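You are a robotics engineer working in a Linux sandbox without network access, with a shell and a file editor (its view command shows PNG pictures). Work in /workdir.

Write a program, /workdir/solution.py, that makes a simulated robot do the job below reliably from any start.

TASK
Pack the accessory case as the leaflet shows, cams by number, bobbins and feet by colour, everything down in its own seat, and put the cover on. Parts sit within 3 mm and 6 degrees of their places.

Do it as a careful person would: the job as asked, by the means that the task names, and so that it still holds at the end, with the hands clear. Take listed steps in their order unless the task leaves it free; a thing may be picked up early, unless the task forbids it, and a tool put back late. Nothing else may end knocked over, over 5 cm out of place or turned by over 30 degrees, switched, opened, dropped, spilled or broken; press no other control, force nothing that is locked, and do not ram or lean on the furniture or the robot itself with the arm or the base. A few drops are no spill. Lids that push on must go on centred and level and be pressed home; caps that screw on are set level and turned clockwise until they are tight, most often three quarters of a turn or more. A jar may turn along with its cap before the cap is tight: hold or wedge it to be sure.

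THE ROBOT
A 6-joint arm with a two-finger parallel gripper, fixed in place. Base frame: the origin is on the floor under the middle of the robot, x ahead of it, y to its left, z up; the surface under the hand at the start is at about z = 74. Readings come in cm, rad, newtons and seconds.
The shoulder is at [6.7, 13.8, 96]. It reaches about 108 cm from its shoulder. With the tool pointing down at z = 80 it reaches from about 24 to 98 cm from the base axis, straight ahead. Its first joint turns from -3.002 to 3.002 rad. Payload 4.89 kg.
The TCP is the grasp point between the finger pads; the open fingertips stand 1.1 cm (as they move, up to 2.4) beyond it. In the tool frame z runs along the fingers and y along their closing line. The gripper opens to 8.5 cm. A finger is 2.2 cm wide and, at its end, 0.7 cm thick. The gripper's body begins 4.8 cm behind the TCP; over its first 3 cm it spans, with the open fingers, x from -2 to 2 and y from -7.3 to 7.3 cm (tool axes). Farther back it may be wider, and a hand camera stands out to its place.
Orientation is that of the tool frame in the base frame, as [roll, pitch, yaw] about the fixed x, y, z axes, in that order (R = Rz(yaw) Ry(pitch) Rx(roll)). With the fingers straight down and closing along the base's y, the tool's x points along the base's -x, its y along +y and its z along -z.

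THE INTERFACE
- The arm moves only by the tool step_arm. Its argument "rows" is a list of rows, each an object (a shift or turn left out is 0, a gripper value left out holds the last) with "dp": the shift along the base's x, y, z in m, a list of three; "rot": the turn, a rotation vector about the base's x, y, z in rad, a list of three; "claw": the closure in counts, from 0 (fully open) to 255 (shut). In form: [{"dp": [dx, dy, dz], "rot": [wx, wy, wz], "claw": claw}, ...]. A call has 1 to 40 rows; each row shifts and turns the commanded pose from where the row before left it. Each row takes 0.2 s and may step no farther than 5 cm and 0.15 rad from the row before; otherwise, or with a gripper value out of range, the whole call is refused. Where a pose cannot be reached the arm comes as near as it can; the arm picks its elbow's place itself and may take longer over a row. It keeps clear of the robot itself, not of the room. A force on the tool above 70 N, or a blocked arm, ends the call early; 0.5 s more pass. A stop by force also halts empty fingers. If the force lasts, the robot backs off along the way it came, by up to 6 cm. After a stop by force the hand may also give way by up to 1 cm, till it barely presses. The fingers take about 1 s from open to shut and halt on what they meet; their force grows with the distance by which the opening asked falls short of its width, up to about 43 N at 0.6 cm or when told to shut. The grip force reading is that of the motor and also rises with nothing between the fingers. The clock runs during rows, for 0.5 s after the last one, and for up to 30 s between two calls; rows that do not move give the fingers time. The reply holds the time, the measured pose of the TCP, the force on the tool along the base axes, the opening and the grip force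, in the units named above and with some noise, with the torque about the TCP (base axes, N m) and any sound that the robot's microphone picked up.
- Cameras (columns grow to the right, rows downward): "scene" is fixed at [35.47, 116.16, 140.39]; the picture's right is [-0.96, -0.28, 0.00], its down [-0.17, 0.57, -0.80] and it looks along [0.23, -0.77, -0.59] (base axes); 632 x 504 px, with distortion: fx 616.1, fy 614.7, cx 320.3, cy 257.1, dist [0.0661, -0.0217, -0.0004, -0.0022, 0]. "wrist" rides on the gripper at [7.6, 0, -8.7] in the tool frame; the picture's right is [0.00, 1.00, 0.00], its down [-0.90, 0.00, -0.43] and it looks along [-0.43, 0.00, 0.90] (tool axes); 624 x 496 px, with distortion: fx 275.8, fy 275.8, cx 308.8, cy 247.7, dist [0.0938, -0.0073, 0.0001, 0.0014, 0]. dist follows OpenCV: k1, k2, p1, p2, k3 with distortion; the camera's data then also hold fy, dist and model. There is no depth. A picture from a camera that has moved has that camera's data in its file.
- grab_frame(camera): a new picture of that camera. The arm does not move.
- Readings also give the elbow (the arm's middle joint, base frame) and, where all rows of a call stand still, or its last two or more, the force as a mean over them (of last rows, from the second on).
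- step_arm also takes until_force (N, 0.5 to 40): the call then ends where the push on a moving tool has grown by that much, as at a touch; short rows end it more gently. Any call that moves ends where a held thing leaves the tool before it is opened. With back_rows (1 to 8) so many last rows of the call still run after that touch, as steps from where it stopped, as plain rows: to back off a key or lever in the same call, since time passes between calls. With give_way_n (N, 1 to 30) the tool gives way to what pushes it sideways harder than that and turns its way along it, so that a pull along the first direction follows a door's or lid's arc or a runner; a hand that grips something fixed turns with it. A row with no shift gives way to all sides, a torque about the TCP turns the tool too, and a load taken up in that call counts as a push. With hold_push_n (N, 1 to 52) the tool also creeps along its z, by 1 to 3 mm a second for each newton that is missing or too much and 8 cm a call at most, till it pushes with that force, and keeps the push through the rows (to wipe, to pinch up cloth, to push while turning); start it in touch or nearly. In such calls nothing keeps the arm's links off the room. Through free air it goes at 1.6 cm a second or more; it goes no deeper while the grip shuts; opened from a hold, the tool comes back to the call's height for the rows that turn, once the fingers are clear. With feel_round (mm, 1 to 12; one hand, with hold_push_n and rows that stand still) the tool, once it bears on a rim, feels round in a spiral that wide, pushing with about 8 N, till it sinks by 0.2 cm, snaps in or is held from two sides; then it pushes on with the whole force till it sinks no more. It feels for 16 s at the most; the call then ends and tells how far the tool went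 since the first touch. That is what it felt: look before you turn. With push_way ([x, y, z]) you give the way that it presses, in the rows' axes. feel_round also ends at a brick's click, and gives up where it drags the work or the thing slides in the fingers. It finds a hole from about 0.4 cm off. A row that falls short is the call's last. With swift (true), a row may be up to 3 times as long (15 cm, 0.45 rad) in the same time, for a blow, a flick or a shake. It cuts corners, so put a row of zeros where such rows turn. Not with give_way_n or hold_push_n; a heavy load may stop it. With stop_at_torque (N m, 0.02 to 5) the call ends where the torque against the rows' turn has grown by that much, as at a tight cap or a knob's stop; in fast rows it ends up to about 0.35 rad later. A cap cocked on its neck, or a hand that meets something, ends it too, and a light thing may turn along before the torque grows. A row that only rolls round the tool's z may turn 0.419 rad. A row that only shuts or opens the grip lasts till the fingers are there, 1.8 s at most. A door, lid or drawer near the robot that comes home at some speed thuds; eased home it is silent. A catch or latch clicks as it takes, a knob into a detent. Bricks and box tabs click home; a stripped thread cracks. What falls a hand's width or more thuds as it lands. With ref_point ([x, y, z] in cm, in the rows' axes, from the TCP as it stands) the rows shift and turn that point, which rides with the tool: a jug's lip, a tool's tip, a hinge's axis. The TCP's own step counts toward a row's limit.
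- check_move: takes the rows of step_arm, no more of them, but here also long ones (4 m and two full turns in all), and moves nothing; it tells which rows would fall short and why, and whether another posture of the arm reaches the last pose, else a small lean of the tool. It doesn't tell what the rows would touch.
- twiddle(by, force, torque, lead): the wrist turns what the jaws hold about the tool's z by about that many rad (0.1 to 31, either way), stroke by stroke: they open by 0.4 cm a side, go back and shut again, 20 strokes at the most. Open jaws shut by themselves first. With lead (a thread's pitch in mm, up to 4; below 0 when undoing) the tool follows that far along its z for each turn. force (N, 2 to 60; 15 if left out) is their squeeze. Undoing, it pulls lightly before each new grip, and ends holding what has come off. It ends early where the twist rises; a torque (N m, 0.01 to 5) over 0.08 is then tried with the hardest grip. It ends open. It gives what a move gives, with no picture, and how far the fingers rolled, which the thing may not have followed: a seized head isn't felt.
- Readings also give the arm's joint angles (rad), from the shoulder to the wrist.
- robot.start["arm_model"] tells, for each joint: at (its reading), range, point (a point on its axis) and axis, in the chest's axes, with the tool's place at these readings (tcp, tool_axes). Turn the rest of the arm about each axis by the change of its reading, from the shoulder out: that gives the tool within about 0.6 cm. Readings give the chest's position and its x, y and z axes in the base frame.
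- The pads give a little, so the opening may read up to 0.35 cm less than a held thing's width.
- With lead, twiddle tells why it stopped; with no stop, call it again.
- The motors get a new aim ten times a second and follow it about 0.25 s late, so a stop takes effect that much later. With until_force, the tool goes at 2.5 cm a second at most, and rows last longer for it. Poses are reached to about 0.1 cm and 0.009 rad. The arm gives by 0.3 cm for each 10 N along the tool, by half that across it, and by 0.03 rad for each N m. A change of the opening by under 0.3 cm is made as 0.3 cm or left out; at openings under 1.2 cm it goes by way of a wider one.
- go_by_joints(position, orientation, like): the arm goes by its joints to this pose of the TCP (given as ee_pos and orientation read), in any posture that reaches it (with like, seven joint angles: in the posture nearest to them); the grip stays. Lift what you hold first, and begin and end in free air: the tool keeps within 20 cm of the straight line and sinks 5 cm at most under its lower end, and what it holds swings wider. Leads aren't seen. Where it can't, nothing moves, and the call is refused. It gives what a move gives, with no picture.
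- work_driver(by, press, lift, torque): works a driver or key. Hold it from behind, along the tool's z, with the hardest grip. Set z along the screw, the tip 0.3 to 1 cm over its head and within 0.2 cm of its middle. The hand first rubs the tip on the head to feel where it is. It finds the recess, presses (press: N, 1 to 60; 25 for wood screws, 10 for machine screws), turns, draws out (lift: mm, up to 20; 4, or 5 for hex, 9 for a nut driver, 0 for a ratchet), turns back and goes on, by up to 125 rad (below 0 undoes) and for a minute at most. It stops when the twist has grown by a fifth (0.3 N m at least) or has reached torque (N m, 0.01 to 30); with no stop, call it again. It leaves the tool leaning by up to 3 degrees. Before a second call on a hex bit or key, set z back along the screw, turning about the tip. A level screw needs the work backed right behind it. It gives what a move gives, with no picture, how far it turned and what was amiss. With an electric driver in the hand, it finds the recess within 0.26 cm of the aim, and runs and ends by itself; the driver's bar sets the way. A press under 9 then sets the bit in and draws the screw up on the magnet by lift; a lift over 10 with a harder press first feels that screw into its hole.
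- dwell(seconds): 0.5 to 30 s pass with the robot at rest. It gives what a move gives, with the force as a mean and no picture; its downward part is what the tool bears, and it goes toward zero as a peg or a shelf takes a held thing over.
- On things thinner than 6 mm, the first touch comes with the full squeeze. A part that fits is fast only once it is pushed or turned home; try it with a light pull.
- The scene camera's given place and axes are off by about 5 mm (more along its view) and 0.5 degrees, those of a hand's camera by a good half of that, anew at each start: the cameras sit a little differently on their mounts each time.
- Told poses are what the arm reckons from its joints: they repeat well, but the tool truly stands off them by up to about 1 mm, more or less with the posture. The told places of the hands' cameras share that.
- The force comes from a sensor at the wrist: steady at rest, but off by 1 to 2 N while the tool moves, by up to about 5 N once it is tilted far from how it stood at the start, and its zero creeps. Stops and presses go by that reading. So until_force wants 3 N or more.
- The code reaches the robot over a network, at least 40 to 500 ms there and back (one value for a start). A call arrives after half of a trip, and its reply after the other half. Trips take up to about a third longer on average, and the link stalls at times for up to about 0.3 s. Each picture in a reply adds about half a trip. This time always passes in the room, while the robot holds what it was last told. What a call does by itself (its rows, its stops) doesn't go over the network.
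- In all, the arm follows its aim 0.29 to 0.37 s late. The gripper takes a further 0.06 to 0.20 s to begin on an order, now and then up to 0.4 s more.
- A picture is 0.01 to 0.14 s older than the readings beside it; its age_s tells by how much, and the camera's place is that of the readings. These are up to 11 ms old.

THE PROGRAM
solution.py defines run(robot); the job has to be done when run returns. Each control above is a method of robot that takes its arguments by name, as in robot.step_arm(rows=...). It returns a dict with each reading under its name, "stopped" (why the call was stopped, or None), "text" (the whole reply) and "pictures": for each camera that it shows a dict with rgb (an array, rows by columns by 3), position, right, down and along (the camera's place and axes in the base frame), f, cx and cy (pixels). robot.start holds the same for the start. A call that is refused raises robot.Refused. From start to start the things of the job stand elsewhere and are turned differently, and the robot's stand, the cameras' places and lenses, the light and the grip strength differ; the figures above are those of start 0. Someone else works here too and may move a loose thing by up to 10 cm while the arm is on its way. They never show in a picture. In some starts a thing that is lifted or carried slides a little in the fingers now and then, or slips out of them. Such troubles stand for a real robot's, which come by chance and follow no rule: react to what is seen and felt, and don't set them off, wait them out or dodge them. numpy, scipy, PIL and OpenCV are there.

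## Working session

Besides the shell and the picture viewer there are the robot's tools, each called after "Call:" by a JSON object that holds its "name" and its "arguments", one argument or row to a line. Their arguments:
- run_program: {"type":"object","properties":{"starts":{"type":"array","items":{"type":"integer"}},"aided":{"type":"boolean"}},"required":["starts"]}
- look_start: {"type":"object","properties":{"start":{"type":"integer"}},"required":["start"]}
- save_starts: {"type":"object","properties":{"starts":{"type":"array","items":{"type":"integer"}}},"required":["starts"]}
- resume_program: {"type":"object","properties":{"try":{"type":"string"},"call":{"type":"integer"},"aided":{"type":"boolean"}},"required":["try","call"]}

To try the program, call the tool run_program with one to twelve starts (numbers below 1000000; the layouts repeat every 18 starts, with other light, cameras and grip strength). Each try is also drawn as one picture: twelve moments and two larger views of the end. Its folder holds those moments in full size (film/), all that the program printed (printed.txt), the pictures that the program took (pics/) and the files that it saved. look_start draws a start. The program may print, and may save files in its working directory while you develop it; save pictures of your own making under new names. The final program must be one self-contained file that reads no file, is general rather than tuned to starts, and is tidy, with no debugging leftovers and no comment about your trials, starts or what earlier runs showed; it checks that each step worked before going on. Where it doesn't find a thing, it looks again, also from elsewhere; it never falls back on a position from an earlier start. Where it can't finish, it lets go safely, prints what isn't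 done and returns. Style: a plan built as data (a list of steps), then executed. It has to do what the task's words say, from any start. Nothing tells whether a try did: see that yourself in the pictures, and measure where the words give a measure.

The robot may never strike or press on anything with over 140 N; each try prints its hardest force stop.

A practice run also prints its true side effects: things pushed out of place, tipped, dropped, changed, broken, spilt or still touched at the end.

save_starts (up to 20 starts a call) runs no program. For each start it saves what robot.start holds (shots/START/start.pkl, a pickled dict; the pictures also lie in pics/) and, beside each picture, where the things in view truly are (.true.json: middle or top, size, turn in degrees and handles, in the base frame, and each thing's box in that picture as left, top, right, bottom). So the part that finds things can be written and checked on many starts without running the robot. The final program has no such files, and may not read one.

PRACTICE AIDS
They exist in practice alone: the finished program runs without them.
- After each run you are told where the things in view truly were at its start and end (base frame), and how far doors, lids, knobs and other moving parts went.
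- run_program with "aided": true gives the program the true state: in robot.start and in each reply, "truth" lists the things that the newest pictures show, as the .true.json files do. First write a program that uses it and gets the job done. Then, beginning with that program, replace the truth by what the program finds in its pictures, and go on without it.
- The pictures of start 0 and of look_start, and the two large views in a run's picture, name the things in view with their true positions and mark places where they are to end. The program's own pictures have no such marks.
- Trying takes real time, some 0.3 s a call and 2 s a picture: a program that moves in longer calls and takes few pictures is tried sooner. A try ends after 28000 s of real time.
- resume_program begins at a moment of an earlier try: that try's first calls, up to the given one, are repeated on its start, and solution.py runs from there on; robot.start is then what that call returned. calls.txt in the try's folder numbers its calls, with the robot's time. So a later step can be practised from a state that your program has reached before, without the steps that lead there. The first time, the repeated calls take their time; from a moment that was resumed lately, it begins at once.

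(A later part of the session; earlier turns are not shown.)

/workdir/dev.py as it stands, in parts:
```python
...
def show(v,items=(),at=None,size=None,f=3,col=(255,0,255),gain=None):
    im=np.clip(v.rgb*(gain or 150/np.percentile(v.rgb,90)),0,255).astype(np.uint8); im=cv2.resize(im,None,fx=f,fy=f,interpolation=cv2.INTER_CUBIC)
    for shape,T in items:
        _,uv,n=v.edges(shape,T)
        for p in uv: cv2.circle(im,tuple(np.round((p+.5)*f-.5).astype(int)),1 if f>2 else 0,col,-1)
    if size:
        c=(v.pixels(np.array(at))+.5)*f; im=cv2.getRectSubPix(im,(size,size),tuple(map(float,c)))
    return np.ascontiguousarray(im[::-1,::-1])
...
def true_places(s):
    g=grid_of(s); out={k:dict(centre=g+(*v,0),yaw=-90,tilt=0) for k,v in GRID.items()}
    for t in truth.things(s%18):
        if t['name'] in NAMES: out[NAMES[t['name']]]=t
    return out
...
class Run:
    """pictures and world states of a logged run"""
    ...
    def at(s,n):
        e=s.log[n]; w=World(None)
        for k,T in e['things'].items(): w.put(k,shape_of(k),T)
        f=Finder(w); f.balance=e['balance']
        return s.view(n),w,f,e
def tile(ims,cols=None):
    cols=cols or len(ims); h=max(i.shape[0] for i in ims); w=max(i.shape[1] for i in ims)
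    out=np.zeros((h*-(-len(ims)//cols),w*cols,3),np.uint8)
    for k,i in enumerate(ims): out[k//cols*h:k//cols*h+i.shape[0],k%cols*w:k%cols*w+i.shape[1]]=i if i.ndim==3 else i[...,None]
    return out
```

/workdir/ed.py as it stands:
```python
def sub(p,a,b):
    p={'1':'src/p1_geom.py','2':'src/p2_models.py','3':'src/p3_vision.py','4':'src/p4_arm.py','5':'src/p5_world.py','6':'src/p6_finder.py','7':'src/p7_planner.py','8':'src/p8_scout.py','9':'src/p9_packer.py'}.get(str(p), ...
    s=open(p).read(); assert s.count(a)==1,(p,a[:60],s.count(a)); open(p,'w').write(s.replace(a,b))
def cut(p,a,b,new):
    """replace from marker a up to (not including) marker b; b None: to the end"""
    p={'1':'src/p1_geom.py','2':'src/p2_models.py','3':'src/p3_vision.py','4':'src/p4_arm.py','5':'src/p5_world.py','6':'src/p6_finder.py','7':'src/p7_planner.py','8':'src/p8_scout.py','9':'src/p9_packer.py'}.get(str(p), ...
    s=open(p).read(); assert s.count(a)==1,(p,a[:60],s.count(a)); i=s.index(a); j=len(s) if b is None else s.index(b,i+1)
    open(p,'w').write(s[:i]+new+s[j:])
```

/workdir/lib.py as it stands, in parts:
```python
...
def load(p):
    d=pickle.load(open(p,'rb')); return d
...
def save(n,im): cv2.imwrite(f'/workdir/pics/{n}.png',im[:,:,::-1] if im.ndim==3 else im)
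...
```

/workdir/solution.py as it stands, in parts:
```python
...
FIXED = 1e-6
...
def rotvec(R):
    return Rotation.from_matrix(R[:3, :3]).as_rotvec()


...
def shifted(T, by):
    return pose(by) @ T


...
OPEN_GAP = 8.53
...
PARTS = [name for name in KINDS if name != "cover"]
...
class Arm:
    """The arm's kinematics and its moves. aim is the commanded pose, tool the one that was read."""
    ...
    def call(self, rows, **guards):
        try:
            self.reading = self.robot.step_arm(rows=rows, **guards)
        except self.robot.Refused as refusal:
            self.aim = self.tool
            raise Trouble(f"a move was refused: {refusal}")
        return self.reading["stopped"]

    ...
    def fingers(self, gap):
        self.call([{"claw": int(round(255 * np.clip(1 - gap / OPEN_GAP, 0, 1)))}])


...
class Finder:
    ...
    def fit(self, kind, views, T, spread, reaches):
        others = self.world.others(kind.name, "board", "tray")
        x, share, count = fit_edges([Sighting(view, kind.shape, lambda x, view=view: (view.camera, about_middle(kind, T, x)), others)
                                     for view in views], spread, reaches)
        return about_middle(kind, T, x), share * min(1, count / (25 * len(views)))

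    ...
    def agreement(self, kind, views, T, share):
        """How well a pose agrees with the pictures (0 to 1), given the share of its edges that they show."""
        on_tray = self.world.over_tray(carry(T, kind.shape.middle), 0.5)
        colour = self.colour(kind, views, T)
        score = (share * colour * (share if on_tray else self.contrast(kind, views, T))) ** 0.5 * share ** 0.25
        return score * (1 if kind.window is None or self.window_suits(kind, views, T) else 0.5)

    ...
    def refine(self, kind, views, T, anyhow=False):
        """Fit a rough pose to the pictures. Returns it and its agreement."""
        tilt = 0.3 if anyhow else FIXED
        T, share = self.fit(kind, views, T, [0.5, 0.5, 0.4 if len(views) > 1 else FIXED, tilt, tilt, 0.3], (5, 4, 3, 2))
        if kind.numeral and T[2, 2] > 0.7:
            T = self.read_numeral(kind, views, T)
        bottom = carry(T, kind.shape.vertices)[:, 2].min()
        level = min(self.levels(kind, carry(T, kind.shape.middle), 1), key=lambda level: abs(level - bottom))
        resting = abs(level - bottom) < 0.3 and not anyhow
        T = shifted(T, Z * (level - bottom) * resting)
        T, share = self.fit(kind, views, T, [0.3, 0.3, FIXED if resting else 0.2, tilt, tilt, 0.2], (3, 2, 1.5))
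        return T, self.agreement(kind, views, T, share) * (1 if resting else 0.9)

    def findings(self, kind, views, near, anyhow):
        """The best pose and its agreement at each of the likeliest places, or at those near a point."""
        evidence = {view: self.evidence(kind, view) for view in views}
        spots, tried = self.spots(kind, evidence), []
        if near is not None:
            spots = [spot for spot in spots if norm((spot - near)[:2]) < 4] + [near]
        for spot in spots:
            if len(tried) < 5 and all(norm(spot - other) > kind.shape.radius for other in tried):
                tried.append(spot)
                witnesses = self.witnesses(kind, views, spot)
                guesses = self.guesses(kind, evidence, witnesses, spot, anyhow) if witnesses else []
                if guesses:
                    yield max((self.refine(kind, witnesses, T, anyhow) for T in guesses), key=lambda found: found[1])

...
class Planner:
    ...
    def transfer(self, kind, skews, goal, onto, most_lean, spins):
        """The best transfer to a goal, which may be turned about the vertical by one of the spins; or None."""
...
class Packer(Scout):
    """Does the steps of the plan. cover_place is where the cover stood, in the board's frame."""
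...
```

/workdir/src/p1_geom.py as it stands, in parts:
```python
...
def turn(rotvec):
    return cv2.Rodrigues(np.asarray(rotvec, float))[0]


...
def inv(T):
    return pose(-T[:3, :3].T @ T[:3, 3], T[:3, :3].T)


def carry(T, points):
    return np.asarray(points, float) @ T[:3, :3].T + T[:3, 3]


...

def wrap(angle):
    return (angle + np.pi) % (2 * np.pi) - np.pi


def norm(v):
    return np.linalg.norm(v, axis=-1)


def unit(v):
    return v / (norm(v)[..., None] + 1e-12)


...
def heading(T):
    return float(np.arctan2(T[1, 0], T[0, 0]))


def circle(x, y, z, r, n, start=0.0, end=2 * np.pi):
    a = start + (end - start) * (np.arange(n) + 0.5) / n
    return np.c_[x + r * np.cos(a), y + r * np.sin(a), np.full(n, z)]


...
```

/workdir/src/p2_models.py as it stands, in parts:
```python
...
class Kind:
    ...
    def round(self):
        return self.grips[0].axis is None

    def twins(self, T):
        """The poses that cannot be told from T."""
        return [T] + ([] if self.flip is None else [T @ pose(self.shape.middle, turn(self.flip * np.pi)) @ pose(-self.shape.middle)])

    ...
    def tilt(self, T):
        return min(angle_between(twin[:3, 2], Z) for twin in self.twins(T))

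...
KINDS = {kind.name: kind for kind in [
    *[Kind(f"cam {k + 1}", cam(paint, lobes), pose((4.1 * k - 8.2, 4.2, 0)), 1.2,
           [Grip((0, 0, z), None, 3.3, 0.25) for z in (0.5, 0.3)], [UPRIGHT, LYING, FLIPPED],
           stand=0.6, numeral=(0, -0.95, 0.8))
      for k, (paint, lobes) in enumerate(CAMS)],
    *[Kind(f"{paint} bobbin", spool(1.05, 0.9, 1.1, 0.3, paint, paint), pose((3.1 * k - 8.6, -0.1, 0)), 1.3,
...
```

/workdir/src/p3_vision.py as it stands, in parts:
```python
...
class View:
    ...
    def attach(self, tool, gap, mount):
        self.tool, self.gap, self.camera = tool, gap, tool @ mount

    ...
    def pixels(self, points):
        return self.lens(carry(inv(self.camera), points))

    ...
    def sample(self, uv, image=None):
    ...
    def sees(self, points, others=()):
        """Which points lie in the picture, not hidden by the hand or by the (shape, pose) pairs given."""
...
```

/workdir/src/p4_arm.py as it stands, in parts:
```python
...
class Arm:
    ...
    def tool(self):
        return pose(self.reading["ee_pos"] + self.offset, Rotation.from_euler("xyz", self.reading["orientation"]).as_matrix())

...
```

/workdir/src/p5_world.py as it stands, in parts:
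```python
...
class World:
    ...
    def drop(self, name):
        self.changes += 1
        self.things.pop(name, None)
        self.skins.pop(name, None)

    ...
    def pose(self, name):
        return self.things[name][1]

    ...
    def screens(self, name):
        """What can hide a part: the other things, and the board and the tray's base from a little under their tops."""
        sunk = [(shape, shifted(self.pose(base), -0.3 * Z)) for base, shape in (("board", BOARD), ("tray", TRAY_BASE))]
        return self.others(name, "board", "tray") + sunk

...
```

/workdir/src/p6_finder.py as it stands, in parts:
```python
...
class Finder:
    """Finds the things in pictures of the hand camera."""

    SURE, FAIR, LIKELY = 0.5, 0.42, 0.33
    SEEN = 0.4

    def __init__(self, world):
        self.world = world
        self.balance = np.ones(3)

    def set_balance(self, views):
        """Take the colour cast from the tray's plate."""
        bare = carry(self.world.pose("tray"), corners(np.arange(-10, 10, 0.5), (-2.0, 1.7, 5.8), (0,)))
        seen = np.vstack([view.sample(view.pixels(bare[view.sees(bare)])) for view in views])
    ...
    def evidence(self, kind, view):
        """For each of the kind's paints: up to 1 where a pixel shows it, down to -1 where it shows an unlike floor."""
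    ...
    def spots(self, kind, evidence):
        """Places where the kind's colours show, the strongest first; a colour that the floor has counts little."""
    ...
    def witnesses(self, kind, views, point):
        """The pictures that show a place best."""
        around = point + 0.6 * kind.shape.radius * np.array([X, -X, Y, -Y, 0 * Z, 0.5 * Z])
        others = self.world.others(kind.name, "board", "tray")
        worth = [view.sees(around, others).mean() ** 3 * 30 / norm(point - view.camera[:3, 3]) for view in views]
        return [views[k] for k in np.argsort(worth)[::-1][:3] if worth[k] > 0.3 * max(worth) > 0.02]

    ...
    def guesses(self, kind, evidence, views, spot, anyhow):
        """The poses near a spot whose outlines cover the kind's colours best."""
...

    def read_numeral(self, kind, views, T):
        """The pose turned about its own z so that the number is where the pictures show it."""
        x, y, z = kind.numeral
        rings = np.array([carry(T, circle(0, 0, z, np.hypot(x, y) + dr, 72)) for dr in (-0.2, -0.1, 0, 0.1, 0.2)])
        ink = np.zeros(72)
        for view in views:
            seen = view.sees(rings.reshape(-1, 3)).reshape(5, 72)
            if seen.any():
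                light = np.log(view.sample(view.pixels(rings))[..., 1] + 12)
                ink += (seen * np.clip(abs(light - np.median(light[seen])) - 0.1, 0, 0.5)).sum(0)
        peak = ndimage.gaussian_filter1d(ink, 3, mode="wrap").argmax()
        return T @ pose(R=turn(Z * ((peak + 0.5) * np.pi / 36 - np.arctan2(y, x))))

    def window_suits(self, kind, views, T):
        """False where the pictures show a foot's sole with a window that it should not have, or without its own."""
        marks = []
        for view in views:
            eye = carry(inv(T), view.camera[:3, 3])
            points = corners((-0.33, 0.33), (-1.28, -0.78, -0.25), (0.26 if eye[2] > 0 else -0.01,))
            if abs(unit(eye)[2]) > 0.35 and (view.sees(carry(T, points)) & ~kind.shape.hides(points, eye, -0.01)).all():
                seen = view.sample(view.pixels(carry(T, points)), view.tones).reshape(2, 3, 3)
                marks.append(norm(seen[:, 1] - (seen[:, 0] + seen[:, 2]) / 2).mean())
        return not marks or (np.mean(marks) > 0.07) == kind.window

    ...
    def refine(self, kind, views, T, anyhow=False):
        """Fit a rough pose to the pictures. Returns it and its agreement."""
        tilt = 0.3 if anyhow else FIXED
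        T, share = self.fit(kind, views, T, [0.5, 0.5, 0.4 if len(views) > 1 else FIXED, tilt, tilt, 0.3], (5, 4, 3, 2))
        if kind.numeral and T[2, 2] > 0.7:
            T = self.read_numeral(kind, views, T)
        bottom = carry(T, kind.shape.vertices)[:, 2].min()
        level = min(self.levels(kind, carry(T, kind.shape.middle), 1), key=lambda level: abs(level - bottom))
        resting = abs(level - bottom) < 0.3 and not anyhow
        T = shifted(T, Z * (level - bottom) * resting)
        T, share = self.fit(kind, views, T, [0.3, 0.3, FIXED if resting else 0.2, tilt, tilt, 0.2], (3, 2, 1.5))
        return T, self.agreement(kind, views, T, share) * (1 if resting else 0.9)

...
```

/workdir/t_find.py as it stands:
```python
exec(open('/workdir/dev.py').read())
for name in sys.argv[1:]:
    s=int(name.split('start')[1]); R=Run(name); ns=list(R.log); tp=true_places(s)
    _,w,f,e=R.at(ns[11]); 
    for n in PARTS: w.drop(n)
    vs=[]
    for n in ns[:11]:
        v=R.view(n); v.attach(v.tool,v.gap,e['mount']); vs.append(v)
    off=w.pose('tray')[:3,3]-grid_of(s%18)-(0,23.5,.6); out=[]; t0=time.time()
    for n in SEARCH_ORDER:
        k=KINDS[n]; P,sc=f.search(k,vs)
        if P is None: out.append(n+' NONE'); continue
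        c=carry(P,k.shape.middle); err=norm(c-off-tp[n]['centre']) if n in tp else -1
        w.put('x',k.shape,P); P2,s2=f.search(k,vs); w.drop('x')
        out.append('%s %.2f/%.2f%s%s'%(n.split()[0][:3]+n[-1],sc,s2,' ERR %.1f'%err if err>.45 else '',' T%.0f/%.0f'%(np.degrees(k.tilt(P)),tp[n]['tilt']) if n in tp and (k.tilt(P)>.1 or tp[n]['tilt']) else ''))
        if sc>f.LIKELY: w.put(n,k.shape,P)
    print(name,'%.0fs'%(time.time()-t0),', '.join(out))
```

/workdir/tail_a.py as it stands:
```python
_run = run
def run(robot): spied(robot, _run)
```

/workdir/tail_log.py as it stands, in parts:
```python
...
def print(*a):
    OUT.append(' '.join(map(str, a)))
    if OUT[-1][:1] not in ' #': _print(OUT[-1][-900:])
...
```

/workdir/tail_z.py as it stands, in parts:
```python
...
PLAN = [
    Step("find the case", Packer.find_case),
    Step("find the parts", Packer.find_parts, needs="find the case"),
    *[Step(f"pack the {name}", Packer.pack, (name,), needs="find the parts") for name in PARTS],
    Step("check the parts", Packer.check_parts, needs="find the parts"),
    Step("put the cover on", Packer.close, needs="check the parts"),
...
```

```bash
cd /workdir && python - <<'EOF'
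from ed import *
cut(6,'    def read_numeral','    def window_suits','''    def read_numeral(self, kind, views, T):
        """The pose turned so that the number is where the pictures show it, or on the back of a blank face."""
        x, y, z = kind.numeral
        readings = []
        for face in (T, T @ half_turn(X, kind.shape.middle)):
            rings = np.array([carry(face, circle(0, 0, z, np.hypot(x, y) + 0.1 * k, 72)) for k in range(-2, 3)])
            inks, least = [np.zeros(72)], self.BLANK + 0.005 * face[2, 2]
            for view in views:
                if unit(view.camera[:3, 3] - face[:3, 3]) @ face[:3, 2] > 0.3:
                    seen = view.sees(rings.reshape(-1, 3), self.world.screens(kind.name)).reshape(5, 72)
                    light = np.log(view.sample(view.pixels(rings))[..., 1] + 12)
                    ink = abs(light - ndimage.median_filter(light, (1, 23), mode="wrap")) - 0.05
                    inks.append(ndimage.gaussian_filter1d((seen * ink.clip(0, 0.5)).mean(0), 3, mode="wrap"))
                    least *= not seen.all()
            if np.max(inks) > self.BLANK:
                face = face @ pose(R=turn(Z * ((np.sum(inks, 0).argmax() + 0.5) * np.pi / 36 - np.arctan2(y, x))))
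            readings.append((max(least, np.max(inks)), face))
        return max(readings, key=lambda reading: reading[0])[1]

''')
sub(6,"    SEEN = 0.4\n","    SEEN, BLANK = 0.4, 0.025\n")
sub(6,"        if kind.numeral and T[2, 2] > 0.7:\n","        if kind.numeral:\n")
sub(1,'''def wrap(angle)''','''def half_turn(axis, point):
    return pose(point, turn(axis * np.pi)) @ pose(-point)


def wrap(angle)''')
sub(2,'''[T] + ([] if self.flip is None else [T @ pose(self.shape.middle, turn(self.flip * np.pi)) @ pose(-self.shape.middle)])''','''[T] if self.flip is None else [T, T @ half_turn(self.flip, self.shape.middle)]''')
EOF
(python t_find.py 017_start6 017_start1 017_start17 > /tmp/a.txt 2>&1 & python t_find.py 017_start4 017_start7 017_start8 > /tmp/b.txt 2>&1; wait; cat /tmp/a.txt /tmp/b.txt)
```

```text
017_start6 42s reel 0.83/0.00, oilr 0.71/0.17, neee 0.43/0.22 T90/90, bruh 0.59/0.08 ERR 0.7, cam1 0.89/0.30, cam2 0.82/0.00, cam3 0.63/0.00, cam4 0.68/0.00, cam5 0.87/0.00, blan 0.60/0.29, pinn 0.83/0.00, tean 0.53/0.00, oran 0.74/0.23, brat 0.69/0.40, whit 0.74/0.44, gret 0.69/0.21
017_start1 39s reel 0.84/0.00, oilr 0.74/0.19, neee 0.73/0.16, bruh 0.67/0.06, cam1 0.88/0.35, cam2 0.77/0.00, cam3 0.78/0.00, cam4 0.67/0.00, cam5 0.85/0.00, blan 0.76/0.00, pinn 0.82/0.00, tean 0.85/0.00, oran 0.76/0.00, brat 0.65/0.36, whit 0.73/0.33, gret 0.56/0.18 T99/99
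017_start17 45s reel 0.82/0.00, oilr 0.70/0.26, neee 0.65/0.27, bruh 0.61/0.12, cam1 0.82/0.27, cam2 0.69/0.00, cam3 0.66/0.00, cam4 0.70/0.02, cam5 0.79/0.00, blan 0.75/0.34, pinn 0.81/0.00, tean 0.78/0.00, oran 0.65/0.16, brat 0.66/0.35 T99/99, whit 0.72/0.43, gret 0.67/0.19
017_start4 44s reel 0.84/0.12, oilr 0.62/0.25 T90/89, neee 0.68/0.24, bruh 0.63/0.00, cam1 0.86/0.34, cam2 0.75/0.00, cam3 0.67/0.00, cam4 0.64/0.00, cam5 0.83/0.00, blan 0.76/0.35, pinn 0.85/0.00, tean 0.78/0.00, oran 0.73/0.00, brat 0.58/0.37, whit 0.71/0.41, gret 0.57/0.26
017_start7 41s reel 0.87/0.00, oilr 0.72/0.14, neee 0.55/0.31, bruh 0.64/0.00, cam1 0.89/0.35, cam2 0.76/0.00, cam3 0.81/0.00, cam4 0.73/0.00, cam5 0.82/0.12, blan 0.81/0.00, pinn 0.87/0.00, tean 0.88/0.00, oran 0.74/0.23, brat 0.70/0.37, whit 0.78/0.31, gret 0.59/0.00 T94/93
017_start8 46s reel 0.87/0.00, oilr 0.53/0.22, neee 0.67/0.20, bruh 0.54/0.30 T90/90, cam1 0.88/0.43, cam2 0.83/0.00, cam3 0.59/0.00, cam4 0.71/0.00, cam5 0.83/0.00, blan 0.72/0.00, pinn 0.83/0.00, tean 0.59/0.00, oran 0.77/0.23, brat 0.41/0.09 ERR 45.8, whit 0.76/0.34, gret 0.60/0.09
```

```bash
cd /workdir && cat > /tmp/t.py <<'EOF'
exec(open('/workdir/dev.py').read())
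ims=[]
for name,n0 in (('017_start8','brass foot'),('017_start6','brush')):
    s=int(name.split('start')[1]); R=Run(name); ns=list(R.log); tp=true_places(s)
    _,w,f,e=R.at(ns[11]); k=KINDS[n0]; w.drop(n0)
    if 'foot' in n0: w.drop('grey foot'); w.drop('white foot')
    vs=[]
    for n in ns[:11]:
        v=R.view(n); v.attach(v.tool,v.gap,e['mount']); vs.append(v)
    c=np.array(tp[n0]['centre']); print(name,tp[n0],k.shape.paints)
    ev={v:f.evidence(k,v) for v in vs}; sp=f.spots(k,ev); print([np.round(p,0).tolist() for p in sp[:14]], [i for i,p in enumerate(sp) if norm(p-c)<3])
    for sp0 in [p for p in sp if norm(p-c)<4][:1]+[c]:
        W=f.witnesses(k,vs,sp0); G=f.guesses(k,ev,W,sp0,False)
        fits=[f.refine(k,W,T) for T in G]; print(sp0,[(round(float(sc),2),carry(T,k.shape.middle)-c,round(np.degrees(k.tilt(T)))) for T,sc in fits])
        for v in (W+W+W)[:2]: ims.append(show(v,[(k.shape,max(fits,key=lambda f:f[1])[0])] if fits else [],at=c,size=300,f=3))
lib.save('t',tile(ims,4))
EOF
python /tmp/t.py
```

```text
017_start8 {'name': 'roller foot', 'centre': [44.5, 39.7, 75.2], 'size': [1.6, 3.1, 2.4], 'yaw': 1.0, 'tilt': 0, 'foot_top_z': [74.0, 76.4], 'box': [403, 127, 438, 144]} {'brass': 0.8944622953503191, 'black': 0.1055377046496809}
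[[58.0, 32.0, 76.0], [57.0, 7.0, 76.0], [68.0, 8.0, 76.0], [73.0, 4.0, 76.0], [73.0, 5.0, 76.0], [60.0, 30.0, 76.0], [58.0, 30.0, 76.0], [57.0, 70.0, 76.0], [44.0, 37.0, 76.0], [56.0, 39.0, 76.0], [43.0, 47.0, 76.0], [45.0, 38.0, 76.0], [72.0, 5.0, 76.0], [45.0, 40.0, 76.0]] [8, 11, 13, 14, 20, 27, 46]
[44.26 37.37 76.01] [(0.63, array([-0.06, -0.16, -0.03]), 0), (0.42, array([ 0.19,  0.23, -0.81]), 135), (0.36, array([ 0.2 ,  0.04, -0.81]), 135), (0.33, array([-0.58, -0.27, -0.59]), 99), (0.29, array([-0.59,  0.02, -0.59]), 99)]
[44.5 39.7 75.2] [(0.6, array([-0.06, -0.16, -0.03]), 0), (0.42, array([ 0.09,  0.24, -0.81]), 135), (0.31, array([ 0.34,  0.02, -0.81]), 135), (0.32, array([-0.67, -0.04, -0.59]), 99), (0.35, array([-0.05, -0.2 , -0.03]), 0)]
017_start6 {'name': 'race brush', 'centre': [67.6, 71.1, 75.9], 'size': [6.0, 1.6, 1.4], 'yaw': 36.0, 'tilt': 0, 'foot_top_z': [75.2, 76.6], 'box': [557, 313, 583, 343]} {'red': 0.5425532937816709, 'grey': 0.18557870748757202, 'black': 0.27186799873075695}
[[69.0, 72.0, 76.0], [68.0, 72.0, 76.0], [83.0, 2.0, 76.0]] [0, 1]
[68.69 71.97 75.8 ] [(0.49, array([ 0.26,  0.3 , -0.71]), 90), (0.59, array([ 0.29,  0.14, -0.51]), 0), (0.3, array([-1.19, -0.83, -0.43]), 0), (0.34, array([-1.37, -0.73,  0.12]), 90), (0.19, array([ 0.68,  0.96, -1.21]), 0)]
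[67.6 71.1 75.9] [(0.57, array([-0.05,  0.04,  0.12]), 90), (0.67, array([0.04, 0.02, 0.11]), 0), (0.39, array([2.09, 2.16, 0.11]), 0), (0.05, array([4.14, 3.93, 0.16]), 90), (0.06, array([0.27, 3.44, 0.11]), 0)]
```

View /workdir/pics/t.png

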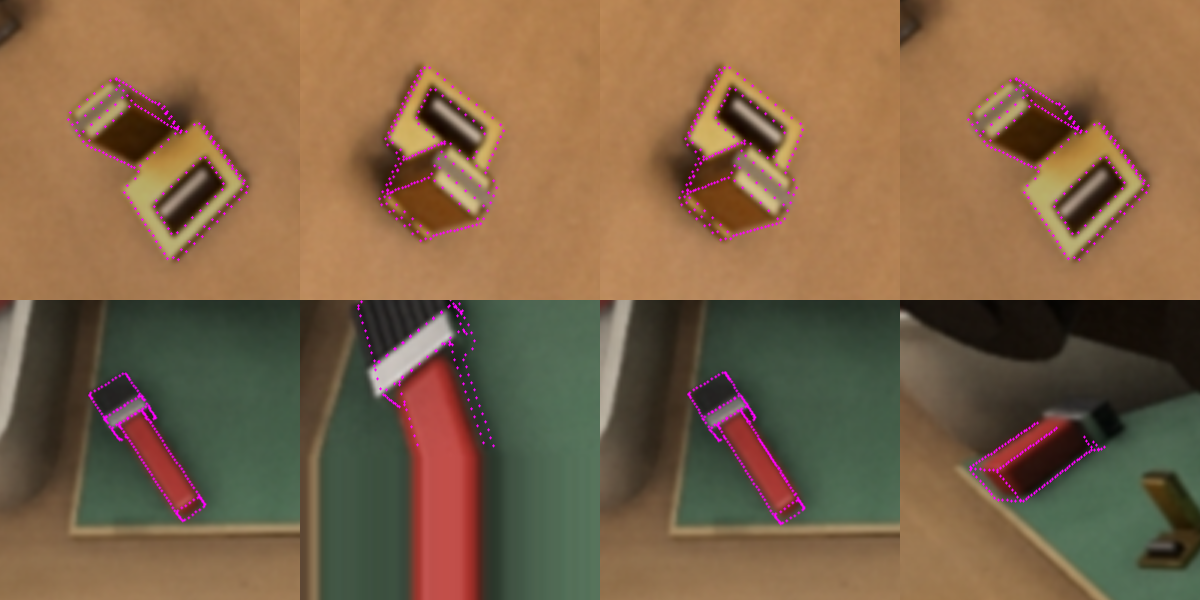

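```bash
cd /workdir && python - <<'EOF'
from ed import *
sub(6,"if len(tried) < 5 and","if len(tried) < (4 if anyhow else 10) and")
cut(6,'        bottom = carry(T, kind.shape.vertices)','    def findings','''        bottom = carry(T, kind.shape.vertices)[:, 2].min()
        levels = self.levels(kind, carry(T, kind.shape.middle), 1)
        level = min(levels, key=lambda level: abs(level - bottom))
        resting = abs(level - bottom) < 0.3 and not anyhow
        T = shifted(T, Z * (level - bottom) * resting)
        T, share = self.fit(kind, views, T, [0.3, 0.3, FIXED if resting else 0.2, tilt, tilt, 0.2], (3, 2, 1.5))
        sunk = carry(T, kind.shape.vertices)[:, 2].min() < min(levels) - 0.35
        return T, self.agreement(kind, views, T, share) * (1 if resting else 0.6 if sunk else 0.9)

''')
EOF
cat > tail_d.py <<'EOF'


# DEV: lets parts fall on purpose, to practise finding and taking them again
DROP = dict(left=None)
def _truth(robot):
    return getattr(robot, 'last_truth', None)
_insert, _follow = Packer.insert, Arm.follow
RNG = None
def insert(self, kind, transfer):
    global RNG
    if RNG is None: RNG = np.random.default_rng(int(self.home[0, 3] * 1000) + SEED)
    if kind.name not in DROP and kind.name in FALLS:
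        DROP[kind.name] = True
        DROP['left'] = (kind, RNG.uniform(*WHERE), transfer.grip)
    _insert(self, kind, transfer)
def follow(self, poses, **guards):
    if DROP['left'] is None or guards or len(poses) < 4: return _follow(self, poses, **guards)
    kind, share, grip = DROP['left']; DROP['left'] = None
    start = self.aim[:2, 3]; way = [norm(T[:2, 3] - start) for T in poses]
    k = min(int(np.searchsorted(way, share * way[-1])), len(poses) - 1)
    rows = []
    for i, T in enumerate(poses[:k + 3]):
        rows.append({"dp": ((T[:3, 3] - self.aim[:3, 3]) / 100).tolist(), "rot": rotvec(T[:3, :3] @ self.aim[:3, :3].T).tolist()}); self.aim = T
        if i == k: rows[-1]['claw'] = int(255 * max(0, 1 - (grip.width + 1.0) / OPEN_GAP))
    for i in range(0, len(rows), 40): self.call(rows[i:i + 40])
    self.fingers(grip.width - grip.squeeze); self.aim = self.tool
    print('    DROPPED', kind.name, 'at', poses[k][:3, 3], '[%d]' % SPY.n)
    return 'the held thing left the tool'
Packer.insert, Arm.follow = insert, follow
_pack = Packer.pack
def pack(self, name):
    t = SPY.t
    try: _pack(self, name)
    finally: print('    took', name, '%.0f s' % (SPY.t - t))
Packer.pack = pack
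for _s in PLAN:
    if _s.action.__name__ in ('g', 'pack') and _s.arguments: _s.action = pack
SEED, WHERE, FALLS = 0, (0.35, 0.9), PARTS
EOF
./mk tail_log.py tail_z.py tail_a.py && grep -n "Packer.pack" solution.py | head -3
```

```text
2200:    *[Step(f"pack the {name}", Packer.pack, (name,), needs="find the parts") for name in PARTS],
```

Call:
{"name": "run_program", "arguments": {
  "starts": [1,4,6,8]
}}

```text
start 1: the program ran to its end; ended at 897 s after 433 calls; force stops 0; side effects: none; picture: runs/020_start1/film.png
truly, at the start (base frame, cm): stitch cam middle [81.0, -4.5, 76.2], turned -90.0 degrees; stitch cam middle [74.5, 2.5, 76.2], turned -90.0 degrees; stitch cam middle [74.5, -11.5, 76.2], turned -90.0 degrees; stitch cam middle [68.0, -4.5, 76.2], turned -90.0 degrees; stitch cam middle [81.0, 2.5, 76.2], turned -90.0 degrees; wound bobbin middle [68.0, -11.5, 76.2], turned -90.0 degrees; wound bobbin middle [68.0, 2.5, 76.2], turned -90.0 degrees; wound bobbin middle [81.0, -11.5, 76.2], turned -90.0 degrees; wound bobbin middle [74.5, -4.5, 76.2], turned -90.0 degrees; zigzag foot middle [61.8, 25.8, 74.6], turned 122.0 degrees; roller foot middle [66.4, 46.9, 76.4], turned 87.0 degrees; glide foot middle [61.6, 31.0, 75.2], turned -48.0 degrees; waxed thread reel middle [92.4, -0.4, 77.3], turned 41.0 degrees; oiler middle [86.3, -4.7, 77.8], turned 150.0 degrees; needle tube middle [95.4, -13.9, 77.7], turned -11.0 degrees; race brush middle [70.7, 44.2, 75.9], turned -93.0 degrees
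truly, at the end (base frame, cm): accessory case cover middle [74.5, 19.0, 80.8], turned -90.0 degrees
The case is packed and its cover is on.
calls 433 pics 97 cpu 63

start 4: the program ran to its end; ended at 978 s after 494 calls; force stops 0; side effects: none; picture: runs/020_start4/film.png
truly, at the start (base frame, cm): stitch cam middle [71.0, 10.5, 76.2], turned -90.0 degrees; stitch cam middle [64.5, 17.5, 76.2], turned -90.0 degrees; stitch cam middle [64.5, 3.5, 76.2], turned -90.0 degrees; stitch cam middle [58.0, 10.5, 76.2], turned -90.0 degrees; stitch cam middle [71.0, 17.5, 76.2], turned -90.0 degrees; wound bobbin middle [58.0, 3.5, 76.2], turned -90.0 degrees; wound bobbin middle [58.0, 17.5, 76.2], turned -90.0 degrees; wound bobbin middle [71.0, 3.5, 76.2], turned -90.0 degrees; wound bobbin middle [64.5, 10.5, 76.2], turned -90.0 degrees; zigzag foot middle [61.5, 63.4, 76.4], turned 134.0 degrees; roller foot middle [54.7, 40.7, 76.4], turned 29.0 degrees; glide foot middle [51.9, 29.9, 75.2], turned 110.0 degrees; waxed thread reel middle [75.8, 39.1, 77.3], turned 40.0 degrees; oiler middle [88.4, 9.4, 75.2], turned -88.0 degrees; needle tube middle [69.0, -3.7, 77.7], turned 101.0 degrees; race brush middle [56.9, 68.3, 75.9], turned 171.0 degrees
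truly, at the end (base frame, cm): accessory case cover middle [64.5, 34.0, 80.8], turned -90.0 degrees; accessory case base middle [64.5, 34.0, 77.7], turned -90.0 degrees; accessory case board middle [70.0, 34.0, 75.2], turned -90.0 degrees
teal bobbin: stopped in row 12: the held thing left the tool; the commanded pose is now the measured one
brush: the fingers did not get it
oiler: stopped in row 27: the held thing left the tool; the commanded pose is now the measured one
The case is packed and its cover is on.
calls 494 pics 116 cpu 88

start 6: the program ran to its end; ended at 1111 s after 588 calls; force stops 0; side effects: none; picture: runs/020_start6/film.png
truly, at the start (base frame, cm): stitch cam middle [81.0, 10.5, 76.2], turned -90.0 degrees; stitch cam middle [74.5, 17.5, 76.2], turned -90.0 degrees; stitch cam middle [74.5, 3.5, 76.2], turned -90.0 degrees; stitch cam middle [68.0, 10.5, 76.2], turned -90.0 degrees; stitch cam middle [81.0, 17.5, 76.2], turned -90.0 degrees; wound bobbin middle [68.0, 3.5, 76.2], turned -90.0 degrees; wound bobbin middle [68.0, 17.5, 76.2], turned -90.0 degrees; wound bobbin middle [81.0, 3.5, 76.2], turned -90.0 degrees; wound bobbin middle [74.5, 10.5, 76.2], turned -90.0 degrees; zigzag foot middle [60.9, 48.7, 75.2], turned 81.0 degrees; roller foot middle [68.0, 61.8, 76.4], turned -49.0 degrees; glide foot middle [62.2, 39.6, 75.2], turned 146.0 degrees; waxed thread reel middle [92.3, 23.5, 77.3], turned -60.0 degrees; oiler middle [77.8, -3.4, 77.8], turned -99.0 degrees; needle tube middle [98.0, 9.5, 74.7], turned -91.0 degrees; race brush middle [67.6, 71.1, 75.9], turned 36.0 degrees
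truly, at the end (base frame, cm): accessory case cover middle [74.6, 34.0, 80.8], turned -90.0 degrees
grey foot: the fingers did not get it
white foot: it does not go into its seat
The case is packed and its cover is on.
calls 588 pics 129 cpu 87

start 8: the program ran to its end; ended at 847 s after 394 calls; force stops 0; side effects: none; picture: runs/020_start8/film.png
truly, at the start (base frame, cm): stitch cam middle [66.0, 15.5, 76.2], turned -90.0 degrees; stitch cam middle [59.5, 22.5, 76.2], turned -90.0 degrees; stitch cam middle [59.5, 8.5, 76.2], turned -90.0 degrees; stitch cam middle [53.0, 15.5, 76.2], turned -90.0 degrees; stitch cam middle [66.0, 22.5, 76.2], turned -90.0 degrees; wound bobbin middle [53.0, 8.5, 76.2], turned -90.0 degrees; wound bobbin middle [53.0, 22.5, 76.2], turned -90.0 degrees; wound bobbin middle [66.0, 8.5, 76.2], turned -90.0 degrees; wound bobbin middle [59.5, 15.5, 76.2], turned -90.0 degrees; zigzag foot middle [43.1, 46.8, 75.2], turned -174.0 degrees; roller foot middle [44.5, 39.7, 75.2], turned 1.0 degrees; glide foot middle [51.0, 72.2, 76.4], turned -177.0 degrees; waxed thread reel middle [71.0, 32.4, 77.3], turned 41.0 degrees; oiler middle [79.3, 4.5, 77.8], turned 157.0 degrees; needle tube middle [59.3, 2.0, 77.7], turned -95.0 degrees; race brush middle [46.8, 55.6, 74.7], turned 74.0 degrees
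truly, at the end (base frame, cm): accessory case cover middle [59.5, 39.1, 80.8], turned -90.0 degrees; accessory case base middle [59.5, 39.0, 77.7], turned -90.0 degrees; accessory case board middle [65.0, 39.0, 75.2], turned -90.0 degrees
cam 3: stopped in row 14: the held thing left the tool; the commanded pose is now the measured one
The case is packed and its cover is on.
calls 394 pics 95 cpu 70
```

```bash
cd /workdir && ./sec 020_start6 '# pack grey' '# pack brush' | cut -c1-150; echo; ./sec 020_start4 '# pack brush' '# pack reel' | cut -c1-150
```

```text
# pack grey foot t392 [197]
    plan grey foot onto tray open 2.30 w 0.9 grip [0.   0.   1.58] lean 0/0 skew 0 [197 0.0s]
    track grey foot 0.82 moved [-0.04  0.03] -0.0 [200 0.0s]
    fingers asked -0.10 gap 0.00 force 16 F [-0.7  0.   0. ] [203 0.0s]
grey foot: the fingers did not get it
    search grey foot 0.00   [210 0.3s]
    search grey foot 0.00  anyhow [210 0.6s]
    inspect grey foot [60.99 48.72 75.32] False [210 1.1s]
    search grey foot 0.71 [59.   55.35 75.32] yaw 70.6 tilt 0  [228 0.7s]
    inspect grey foot [58.99 55.32 75.32] [59.   55.35 75.32] yaw 70.6 tilt 0 [228 0.8s]
    plan grey foot onto tray open 2.30 w 0.9 grip [0.   0.   1.58] lean 0/0 skew 0 [228 0.0s]
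    track grey foot 0.74 moved [-0.02 -0.03] -0.5 [231 0.0s]
    fingers asked -0.10 gap 0.88 force 21 F [-0.2 -0.2 -0.5] [234 0.0s]
    track grey foot 0.53 moved [-0.05  0.02] -0.0 [235 0.0s]
    follow_load SLID still 0.39 n53 drop 0.45 (0.07) free 0.60 [-0.01 -0.12] [240 0.2s]
    feel stop 0.72 short, F [ 0.1  0.1 -0.1] M [0.01 0.02 0.02] [245 0.0s]
    lower short 0.47 miss [-0.02 -0.01] F [ 0.1  0.1 -0.1] [245 0.0s]
    follow_load  still 0.60 n62 drop 0.60 (-0.01) free 0.67 [0.01 0.03] [247 0.1s]
    feel stop 0.74 short, F [ 0.5  0.3 -0.2] M [0.   0.04 0.03] [252 0.0s]
    lower short 0.49 miss [0.02 0.02] F [ 0.5  0.3 -0.2] [252 0.0s]
    follow_load  still 0.62 n62 drop 0.63 (0.01) free 0.70 [0.01 0.02] [254 0.2s]
    feel stop 0.72 short, F [0.2 0.4 0.1] M [-0.02  0.    0.04] [258 0.0s]
    lower short 0.47 miss [-0.01 -0.03] F [0.2 0.4 0.1] [258 0.0s]
    follow_load  still 0.65 n62 drop 0.66 (0.01) free 0.70 [-0.01  0.01] [260 0.1s]
    feel stop 0.90 short, F [ 0.4  0.  -0.1] M [0.02 0.04 0.03] [264 0.0s]
    lower short 0.65 miss [ 0.03 -0.01] F [ 0.4  0.  -0.1] [264 0.0s]
    follow_load  still 0.60 n62 drop 0.59 (0.03) free 0.60 [0.01 0.01] [266 0.1s]
    feel stop 0.90 short, F [ 0.5 -0.2  0.3] M [0.07 0.01 0.02] [270 0.0s]
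    lower short 0.65 miss [-0.04  0.02] F [ 0.5 -0.2  0.3] [270 0.0s]
    follow_load  still 0.58 n62 drop 0.57 (0.03) free 0.58 [0.02 0.01] [272 0.1s]
    feel stop 0.91 short, F [ 0.2 -0.1  0. ] M [ 0.05 -0.02  0.03] [276 0.0s]
    lower short 0.66 miss [-0.02  0.08] F [ 0.2 -0.1  0. ] [276 0.0s]
    follow_load  still 0.58 n62 drop 0.60 (0.04) free 0.63 [0.03 0.02] [278 0.1s]
    feel stop 0.39 short, F [0.6 0.4 0.2] M [-0.03  0.    0.03] [284 0.0s]
    lower short 0.14 miss [-0.01  0.02] F [0.6 0.4 0.2] [284 0.0s]
    track grey foot 0.69 moved [-0.02  0.03] -0.5 [293 0.0s]
    gauge grey foot 0.69 off [-0.04 -0.01 -0.  ] [ 0.48  0.88 -0.22] [293 0.1s]
    inspect grey foot [70.34 42.62 78.12] [70.32 42.6  78.12] yaw -90.0 tilt 0 [293 0.3s]
# pack brass foot t573 [293]
    plan brass foot onto tray open 2.30 w 0.9 grip [0.   0.   1.58] lean 0/0 skew 0 [293 0.0s]
    track brass foot 0.84 moved [0.01 0.02] -0.4 [296 0.0s]
    fingers asked -0.10 gap 0.92 force 21 F [-0.4  0.3  0.2] [299 0.0s]
    track brass foot 0.80 moved [ 0.06 -0.04] 0.0 [300 0.0s]
    follow_load  still 0.80 n108 drop 0.80 (0.01) free 0.82 [-0.03  0.03] [303 0.1s]
    lower short -0.02 miss [0.04 0.04] F [-0.3 -0.7  2.3] [308 0.0s]
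    track brass foot 0.68 moved [0.01 0.03] 2.3 [312 0.0s]
    confirm brass foot True [312 0.0s]
# pack white foot t608 [312]
    plan white foot onto tray open 2.30 w 0.9 grip [0.   0.   1.58] lean 0/0 skew 0 [312 0.0s]
    track white foot 0.83 moved [0.02 0.01] -0.5 [315 0.0s]
    fingers asked -0.10 gap 0.92 force 21 F [-0.2 -0.4 -0.1] [318 0.0s]
    track white foot 0.70 moved [ 0.04 -0.01] 0.0 [319 0.0s]
    follow_load  still 0.72 n60 drop 0.71 (-0.02) free 0.76 [ 0.03 -0.02] [322 0.1s]
    feel stop 0.79 short, F [0.2 0.  0. ] M [0.01 0.   0.01] [329 0.0s]
    lower short 0.54 miss [ 0.03 -0.04] F [0.2 0.  0. ] [329 0.0s]
    follow_load  still 0.80 n59 drop 0.81 (0.00) free 0.83 [ 0.02 -0.01] [331 0.1s]
    feel stop 0.77 short, F [ 0.  -0.4  0.4] M [ 0.07 -0.04  0.  ] [335 0.0s]
    lower short 0.52 miss [-0.01  0.04] F [ 0.  -0.4  0.4] [335 0.0s]
    follow_load  still 0.79 n59 drop 0.80 (0.02) free 0.83 [ 0.03 -0.01] [337 0.1s]
    feel stop 0.79 short, F [-0.2 -0.2 -0.2] M [ 0.03 -0.05  0.01] [341 0.0s]
    lower short 0.54 miss [ 0.   -0.02] F [-0.2 -0.2 -0.2] [341 0.0s]
    follow_load  still 0.78 n59 drop 0.80 (0.00) free 0.82 [ 0.02 -0.01] [343 0.1s]
    feel stop 0.76 short, F [ 0.  -0.3  0.1] M [ 0.09 -0.06  0.02] [347 0.0s]
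    lower short 0.51 miss [-0.02  0.04] F [ 0.  -0.3  0.1] [347 0.0s]
    follow_load  still 0.80 n60 drop 0.80 (0.00) free 0.83 [ 0.02 -0.01] [349 0.1s]
    feel stop 0.78 short, F [-0.1 -0.3 -0.3] M [ 0.08 -0.07  0.02] [353 0.0s]
    lower short 0.53 miss [-0.03 -0.02] F [-0.1 -0.3 -0.3] [353 0.0s]
    follow_load  still 0.79 n60 drop 0.80 (0.02) free 0.83 [ 0.02 -0.01] [355 0.1s]
    feel stop 0.78 short, F [-0.2 -0.1  0.1] M [ 0.04 -0.07  0.01] [361 0.0s]
    lower short 0.53 miss [-0.01 -0.01] F [-0.2 -0.1  0.1] [361 0.0s]
    follow_load  still 0.83 n60 drop 0.83 (0.02) free 0.86 [ 0.02 -0.01] [363 0.1s]
    feel stop 0.79 short, F [-0.2  0.   0. ] M [ 0.05 -0.05 -0.01] [367 0.0s]
    lower short 0.54 miss [ 0.01 -0.1 ] F [-0.2  0.   0. ] [367 0.0s]
    follow_load  still 0.76 n60 drop 0.76 (-0.01) free 0.81 [ 0.03 -0.02] [369 0.1s]
    feel stop 0.78 short, F [ 0.4 -0.4  0. ] M [0.06 0.02 0.01] [373 0.0s]
    lower short 0.53 miss [-0.03  0.05] F [ 0.4 -0.4  0. ] [373 0.0s]
    follow_load  still 0.82 n60 drop 0.82 (-0.00) free 0.85 [ 0.03 -0.01] [375 0.1s]
    feel stop 0.75 short, F [ 0.  -0.1  0.1] M [ 0.02 -0.04  0.01] [380 0.0s]
    lower short 0.50 miss [-0.01 -0.01] F [ 0.  -0.1  0.1] [380 0.0s]
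    follow_load  still 0.79 n60 drop 0.79 (0.02) free 0.81 [ 0.02 -0.01] [382 0.1s]
    feel stop 0.76 short, F [ 0.  -0.3 -0.1] M [ 0.06 -0.06  0.01] [389 0.0s]
    lower short 0.51 miss [ 0.04 -0.02] F [ 0.  -0.3 -0.1] [389 0.0s]
    follow_load  still 0.75 n59 drop 0.76 (0.03) free 0.79 [ 0.03 -0.01] [391 0.1s]
    feel stop 0.74 short, F [ 0.3 -0.2  0.3] M [0.07 0.   0.01] [397 0.0s]
    lower short 0.49 miss [-0.06 -0.05] F [ 0.3 -0.2  0.3] [397 0.0s]
    follow_load  still 0.76 n60 drop 0.77 (0.00) free 0.81 [ 0.03 -0.02] [399 0.1s]
    feel stop 0.79 short, F [-0.4 -0.3  0.3] M [ 0.07 -0.08  0.  ] [403 0.0s]
    lower short 0.54 miss [ 0.   -0.01] F [-0.4 -0.3  0.3] [403 0.0s]
white foot: it does not go into its seat
    feel stop 0.43 short, F [-0.1 -0.4  0.1] M [ 0.05 -0.02  0.01] [407 0.0s]
    search white foot 0.84 [69.07 51.08 76.52] yaw -89.5 tilt 0  [416 0.7s]
    inspect white foot [69.01 50.98 76.53] [69.07 51.08 76.52] yaw -89.5 tilt 0 [416 0.9s]
    plan white foot onto tray open 2.30 w 0.9 grip [0.   0.   1.58] lean 0/0 skew 0 [416 0.0s]
    track white foot 0.90 moved [ 0.02 -0.01] -0.5 [419 0.0s]
    fingers asked -0.10 gap 0.92 force 20 F [-0.1 -0.4 -0.2] [422 0.0s]
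    track white foot 0.81 moved [ 0.02 -0.05] 0.0 [423 0.0s]
    follow_load  still 0.72 n99 drop 0.72 (0.00) free 0.73 [-0.01  0.01] [426 0.1s]
    feel stop 0.22 short, F [-0.2 -0.3  0.8] M [ 0.05 -0.07  0.  ] [431 0.0s]
    lower short -0.03 miss [0.   0.03] F [-0.2 -0.3  0.8] [431 0.0s]
    track white foot 0.81 moved [-0.02  0.02] 0.0 [435 0.0s]
    confirm white foot True [435 0.0s]
# pack brush t798 [435]

# pack brush t575 [305]
    plan brush onto tray open 2.40 w 1.0 grip [0.   0.   2.33] lean 0/0 skew 0 [305 0.1s]
    track brush 0.81 moved [ 0.02 -0.07] -2.0 [308 0.0s]
    fingers asked 0.00 gap 0.00 force 32 F [-0.4  0.2  0.1] [311 0.0s]
brush: the fingers did not get it
    search brush 0.00   [318 0.8s]
    search brush 0.00  anyhow [318 5.3s]
    inspect brush [56.74 68.33 75.97] False [318 6.3s]
    search brush 0.63 [59.75 60.75 75.97] yaw 160.7 tilt 0  [334 1.2s]
    inspect brush [59.67 60.72 75.97] [59.75 60.75 75.97] yaw 160.7 tilt 0 [334 1.3s]
    plan brush onto tray open 2.40 w 1.0 grip [0.   0.   2.33] lean 0/0 skew 0 [334 0.0s]
    track brush 0.73 moved [ 0.04 -0.01] -0.4 [337 0.0s]
    fingers asked 0.00 gap 0.99 force 40 F [-0.3  0.4 -1. ] [340 0.0s]
    track brush 0.91 moved [-0.02  0.01] -0.0 [341 0.0s]
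    follow_load  still 0.70 n85 drop 0.70 (-0.00) free 0.77 [-0.08  0.04] [344 0.1s]
    feel stop 0.21 short, F [-0.6 -0.2  0.1] M [ 0.03 -0.07  0.  ] [349 0.0s]
    lower short -0.04 miss [-0.   -0.01] F [-0.6 -0.2  0.1] [349 0.0s]
    track brush 0.73 moved [0.04 0.  ] -0.4 [353 0.0s]
    confirm brush True [353 0.0s]
# pack reel t685 [353]
```

```bash
cd /workdir && cat > /tmp/t.py <<'EOF'
exec(open('/workdir/dev.py').read())
R=Run('020_start6'); ims=[]
for n,name in ((319,'white foot'),(331,'white foot'),(363,'white foot'),(247,'grey foot'),(278,'grey foot'),(426,'white foot')):
    v,w,f,e=R.at(n); k=KINDS[name]; load=e['load'] if e['load'] is not None else R.log[322]['load']; T=v.tool@load
    rel=inv(w.pose('tray')@k.seat)@T
    print(n,'rel',rel[:3,3],np.degrees(rotvec(rel)),'hold',load[:3,3],'tool yaw',np.degrees(heading(v.tool)))
    c=carry(T,k.shape.middle)
    a=show(v,[(k.shape,T)],at=c,size=420,f=4); ims.append(a)
lib.save('t',tile(ims,3))
EOF
python /tmp/t.py; sed -n '/call 323 /,/call 342 /p' runs/020_start6/steps.txt | cut -c7-170; sed -n '/# pack white/,/does not go/p' runs/020_start6/trace.txt | grep 'big tray'
```

```text
319 rel [-3.61 -7.97 -2.8 ] [  -0.01   -0.01 -124.67] hold [-0.87 -0.04  3.44] tool yaw -124.679500419424
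331 rel [0.03 0.02 1.12] [0.32 0.08 0.34] hold [-0.87 -0.04  3.44] tool yaw 0.361401585446828
363 rel [-0.1  -0.02  1.09] [ 0.2   0.12 -0.16] hold [-0.87 -0.04  3.44] tool yaw -0.13348010667928611
247 rel [ 0.01 -0.01  1.17] [-0.01  0.08 -0.09] hold [-1.26 -0.01  3.07] tool yaw -0.12453885760727204
278 rel [-0.19 -0.02  1.13] [ 0.21 -0.33 -0.14] hold [-1.26 -0.01  3.07] tool yaw -0.15180523495468912
426 rel [-0.09 -0.07  4.73] [-0.15  0.   -0.11] hold [ 0.96 -0.05  3.33] tool yaw 179.90893056593515
call 323 2 {} t630 [71.17 36.25 85.25] F [-0.1  0.  -1. ] M [-0.01 -0.02  0.01] gap 0.92 20.7 None 
call 324 1 {} t631 [71.17 36.25 85.25] F [-0.3 -0.2 -0.9] M [ 0.03 -0.05  0.01] gap 0.92 20.7 None 
call 325 2 {} t632 [71.19 35.94 85.15] F [-0.1 -0.2 -0.3] M [ 0.04 -0.02  0.02] gap 0.92 21.1 None 
call 326 13 {'until_force': 6} t636 [71.16 35.94 81.11] F [-0.3 -0.1 -0.2] M [ 0.02 -0.06  0.03] gap 0.92 21.1 None 
call 327 2 {} t637 [71.16 35.94 81.11] F [-0.1  0.  -0.1] M [ 0.02 -0.04  0.03] gap 0.92 20.5 None 
call 328 3 {} t638 [71.16 35.95 81.12] F [ 0.3  0.1 -0.7] M [-0.01  0.03  0.01] gap 0.92 20.6 None 
call 329 15 {'until_force': 4.5} t640 [71.17 35.96 80.89] F [0.2 0.  0. ] M [0.01 0.   0.01] gap 0.88 20.6 stopped in row 6: the force on the tool changed by as muc
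call 330 3 {} t641 [71.15 35.98 81.49] F [ 0.2  0.1 -0.6] M [-0.01  0.03  0.01] gap 0.88 20.9 None 
call 332 2 {} t643 [71.08 36.08 81.49] F [ 0.2 -0.1 -0.5] M [0.01 0.02 0.  ] gap 0.88 21.1 None 
call 333 3 {'until_force': 6} t644 [71.09 36.08 81.13] F [-0.2 -0.2 -0.3] M [ 0.04 -0.05  0.02] gap 0.88 20.8 None 
call 334 2 {} t645 [71.1  36.08 81.15] F [-0.1  0.1 -0.2] M [ 0.   -0.04  0.03] gap 0.88 21.0 None 
call 335 15 {'until_force': 4.5} t647 [71.09 36.08 80.88] F [ 0.  -0.4  0.4] M [ 0.07 -0.04  0.  ] gap 0.88 21.2 stopped in row 9: the force on the tool changed by 
call 336 3 {} t649 [71.07 36.1  81.47] F [-0.4 -0.1 -0.9] M [ 0.03 -0.08 -0.01] gap 0.88 20.9 None 
call 338 2 {} t650 [71.15 35.98 81.46] F [-0.4  0.2 -0.6] M [-0.02 -0.06  0.02] gap 0.88 21.1 None 
call 339 4 {'until_force': 6} t652 [71.21 35.97 81.15] F [ 0.  -0.2 -0.3] M [0.05 0.   0.01] gap 0.88 21.1 None 
call 340 2 {} t653 [71.21 35.96 81.16] F [ 0.   0.  -0.7] M [0.   0.01 0.02] gap 0.88 20.5 None 
call 341 15 {'until_force': 4.5} t655 [71.21 35.95 80.89] F [-0.2 -0.2 -0.2] M [ 0.03 -0.05  0.01] gap 0.88 20.2 stopped in row 9: the force on the tool changed by 
call 342 3 {} t656 [71.2  35.95 81.48] F [-0.2  0.4 -0.6] M [-0.06 -0.04 -0.02] gap 0.88 20.7 None 
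    big tray 0.75 n942 moved [ 0.01 -0.03  0.  ] 0.03 [322]
    big tray 0.75 n800 moved [-0.05  0.04 -0.  ] -0.02 [331]
    big tray 0.73 n807 moved [ 0.01 -0.02  0.  ] 0.01 [337]
    big tray 0.73 n803 moved [0.02 0.   0.  ] 0.01 [343]
    big tray 0.74 n813 moved [-0.02 -0.01  0.  ] 0.01 [349]
    big tray 0.71 n811 moved [0.02 0.02 0.  ] -0.01 [355]
    big tray 0.73 n800 moved [-0.01 -0.01  0.  ] -0.02 [363]
    big tray 0.71 n814 moved [0.02 0.   0.  ] 0.02 [369]
    big tray 0.74 n796 moved [-0.01 -0.03  0.  ] -0.02 [375]
    big tray 0.74 n795 moved [-0.01  0.02  0.  ] 0.02 [382]
    big tray 0.75 n807 moved [0.   0.02 0.  ] -0.01 [391]
    big tray 0.74 n819 moved [ 0.   -0.02  0.  ] 0.00 [399]
```

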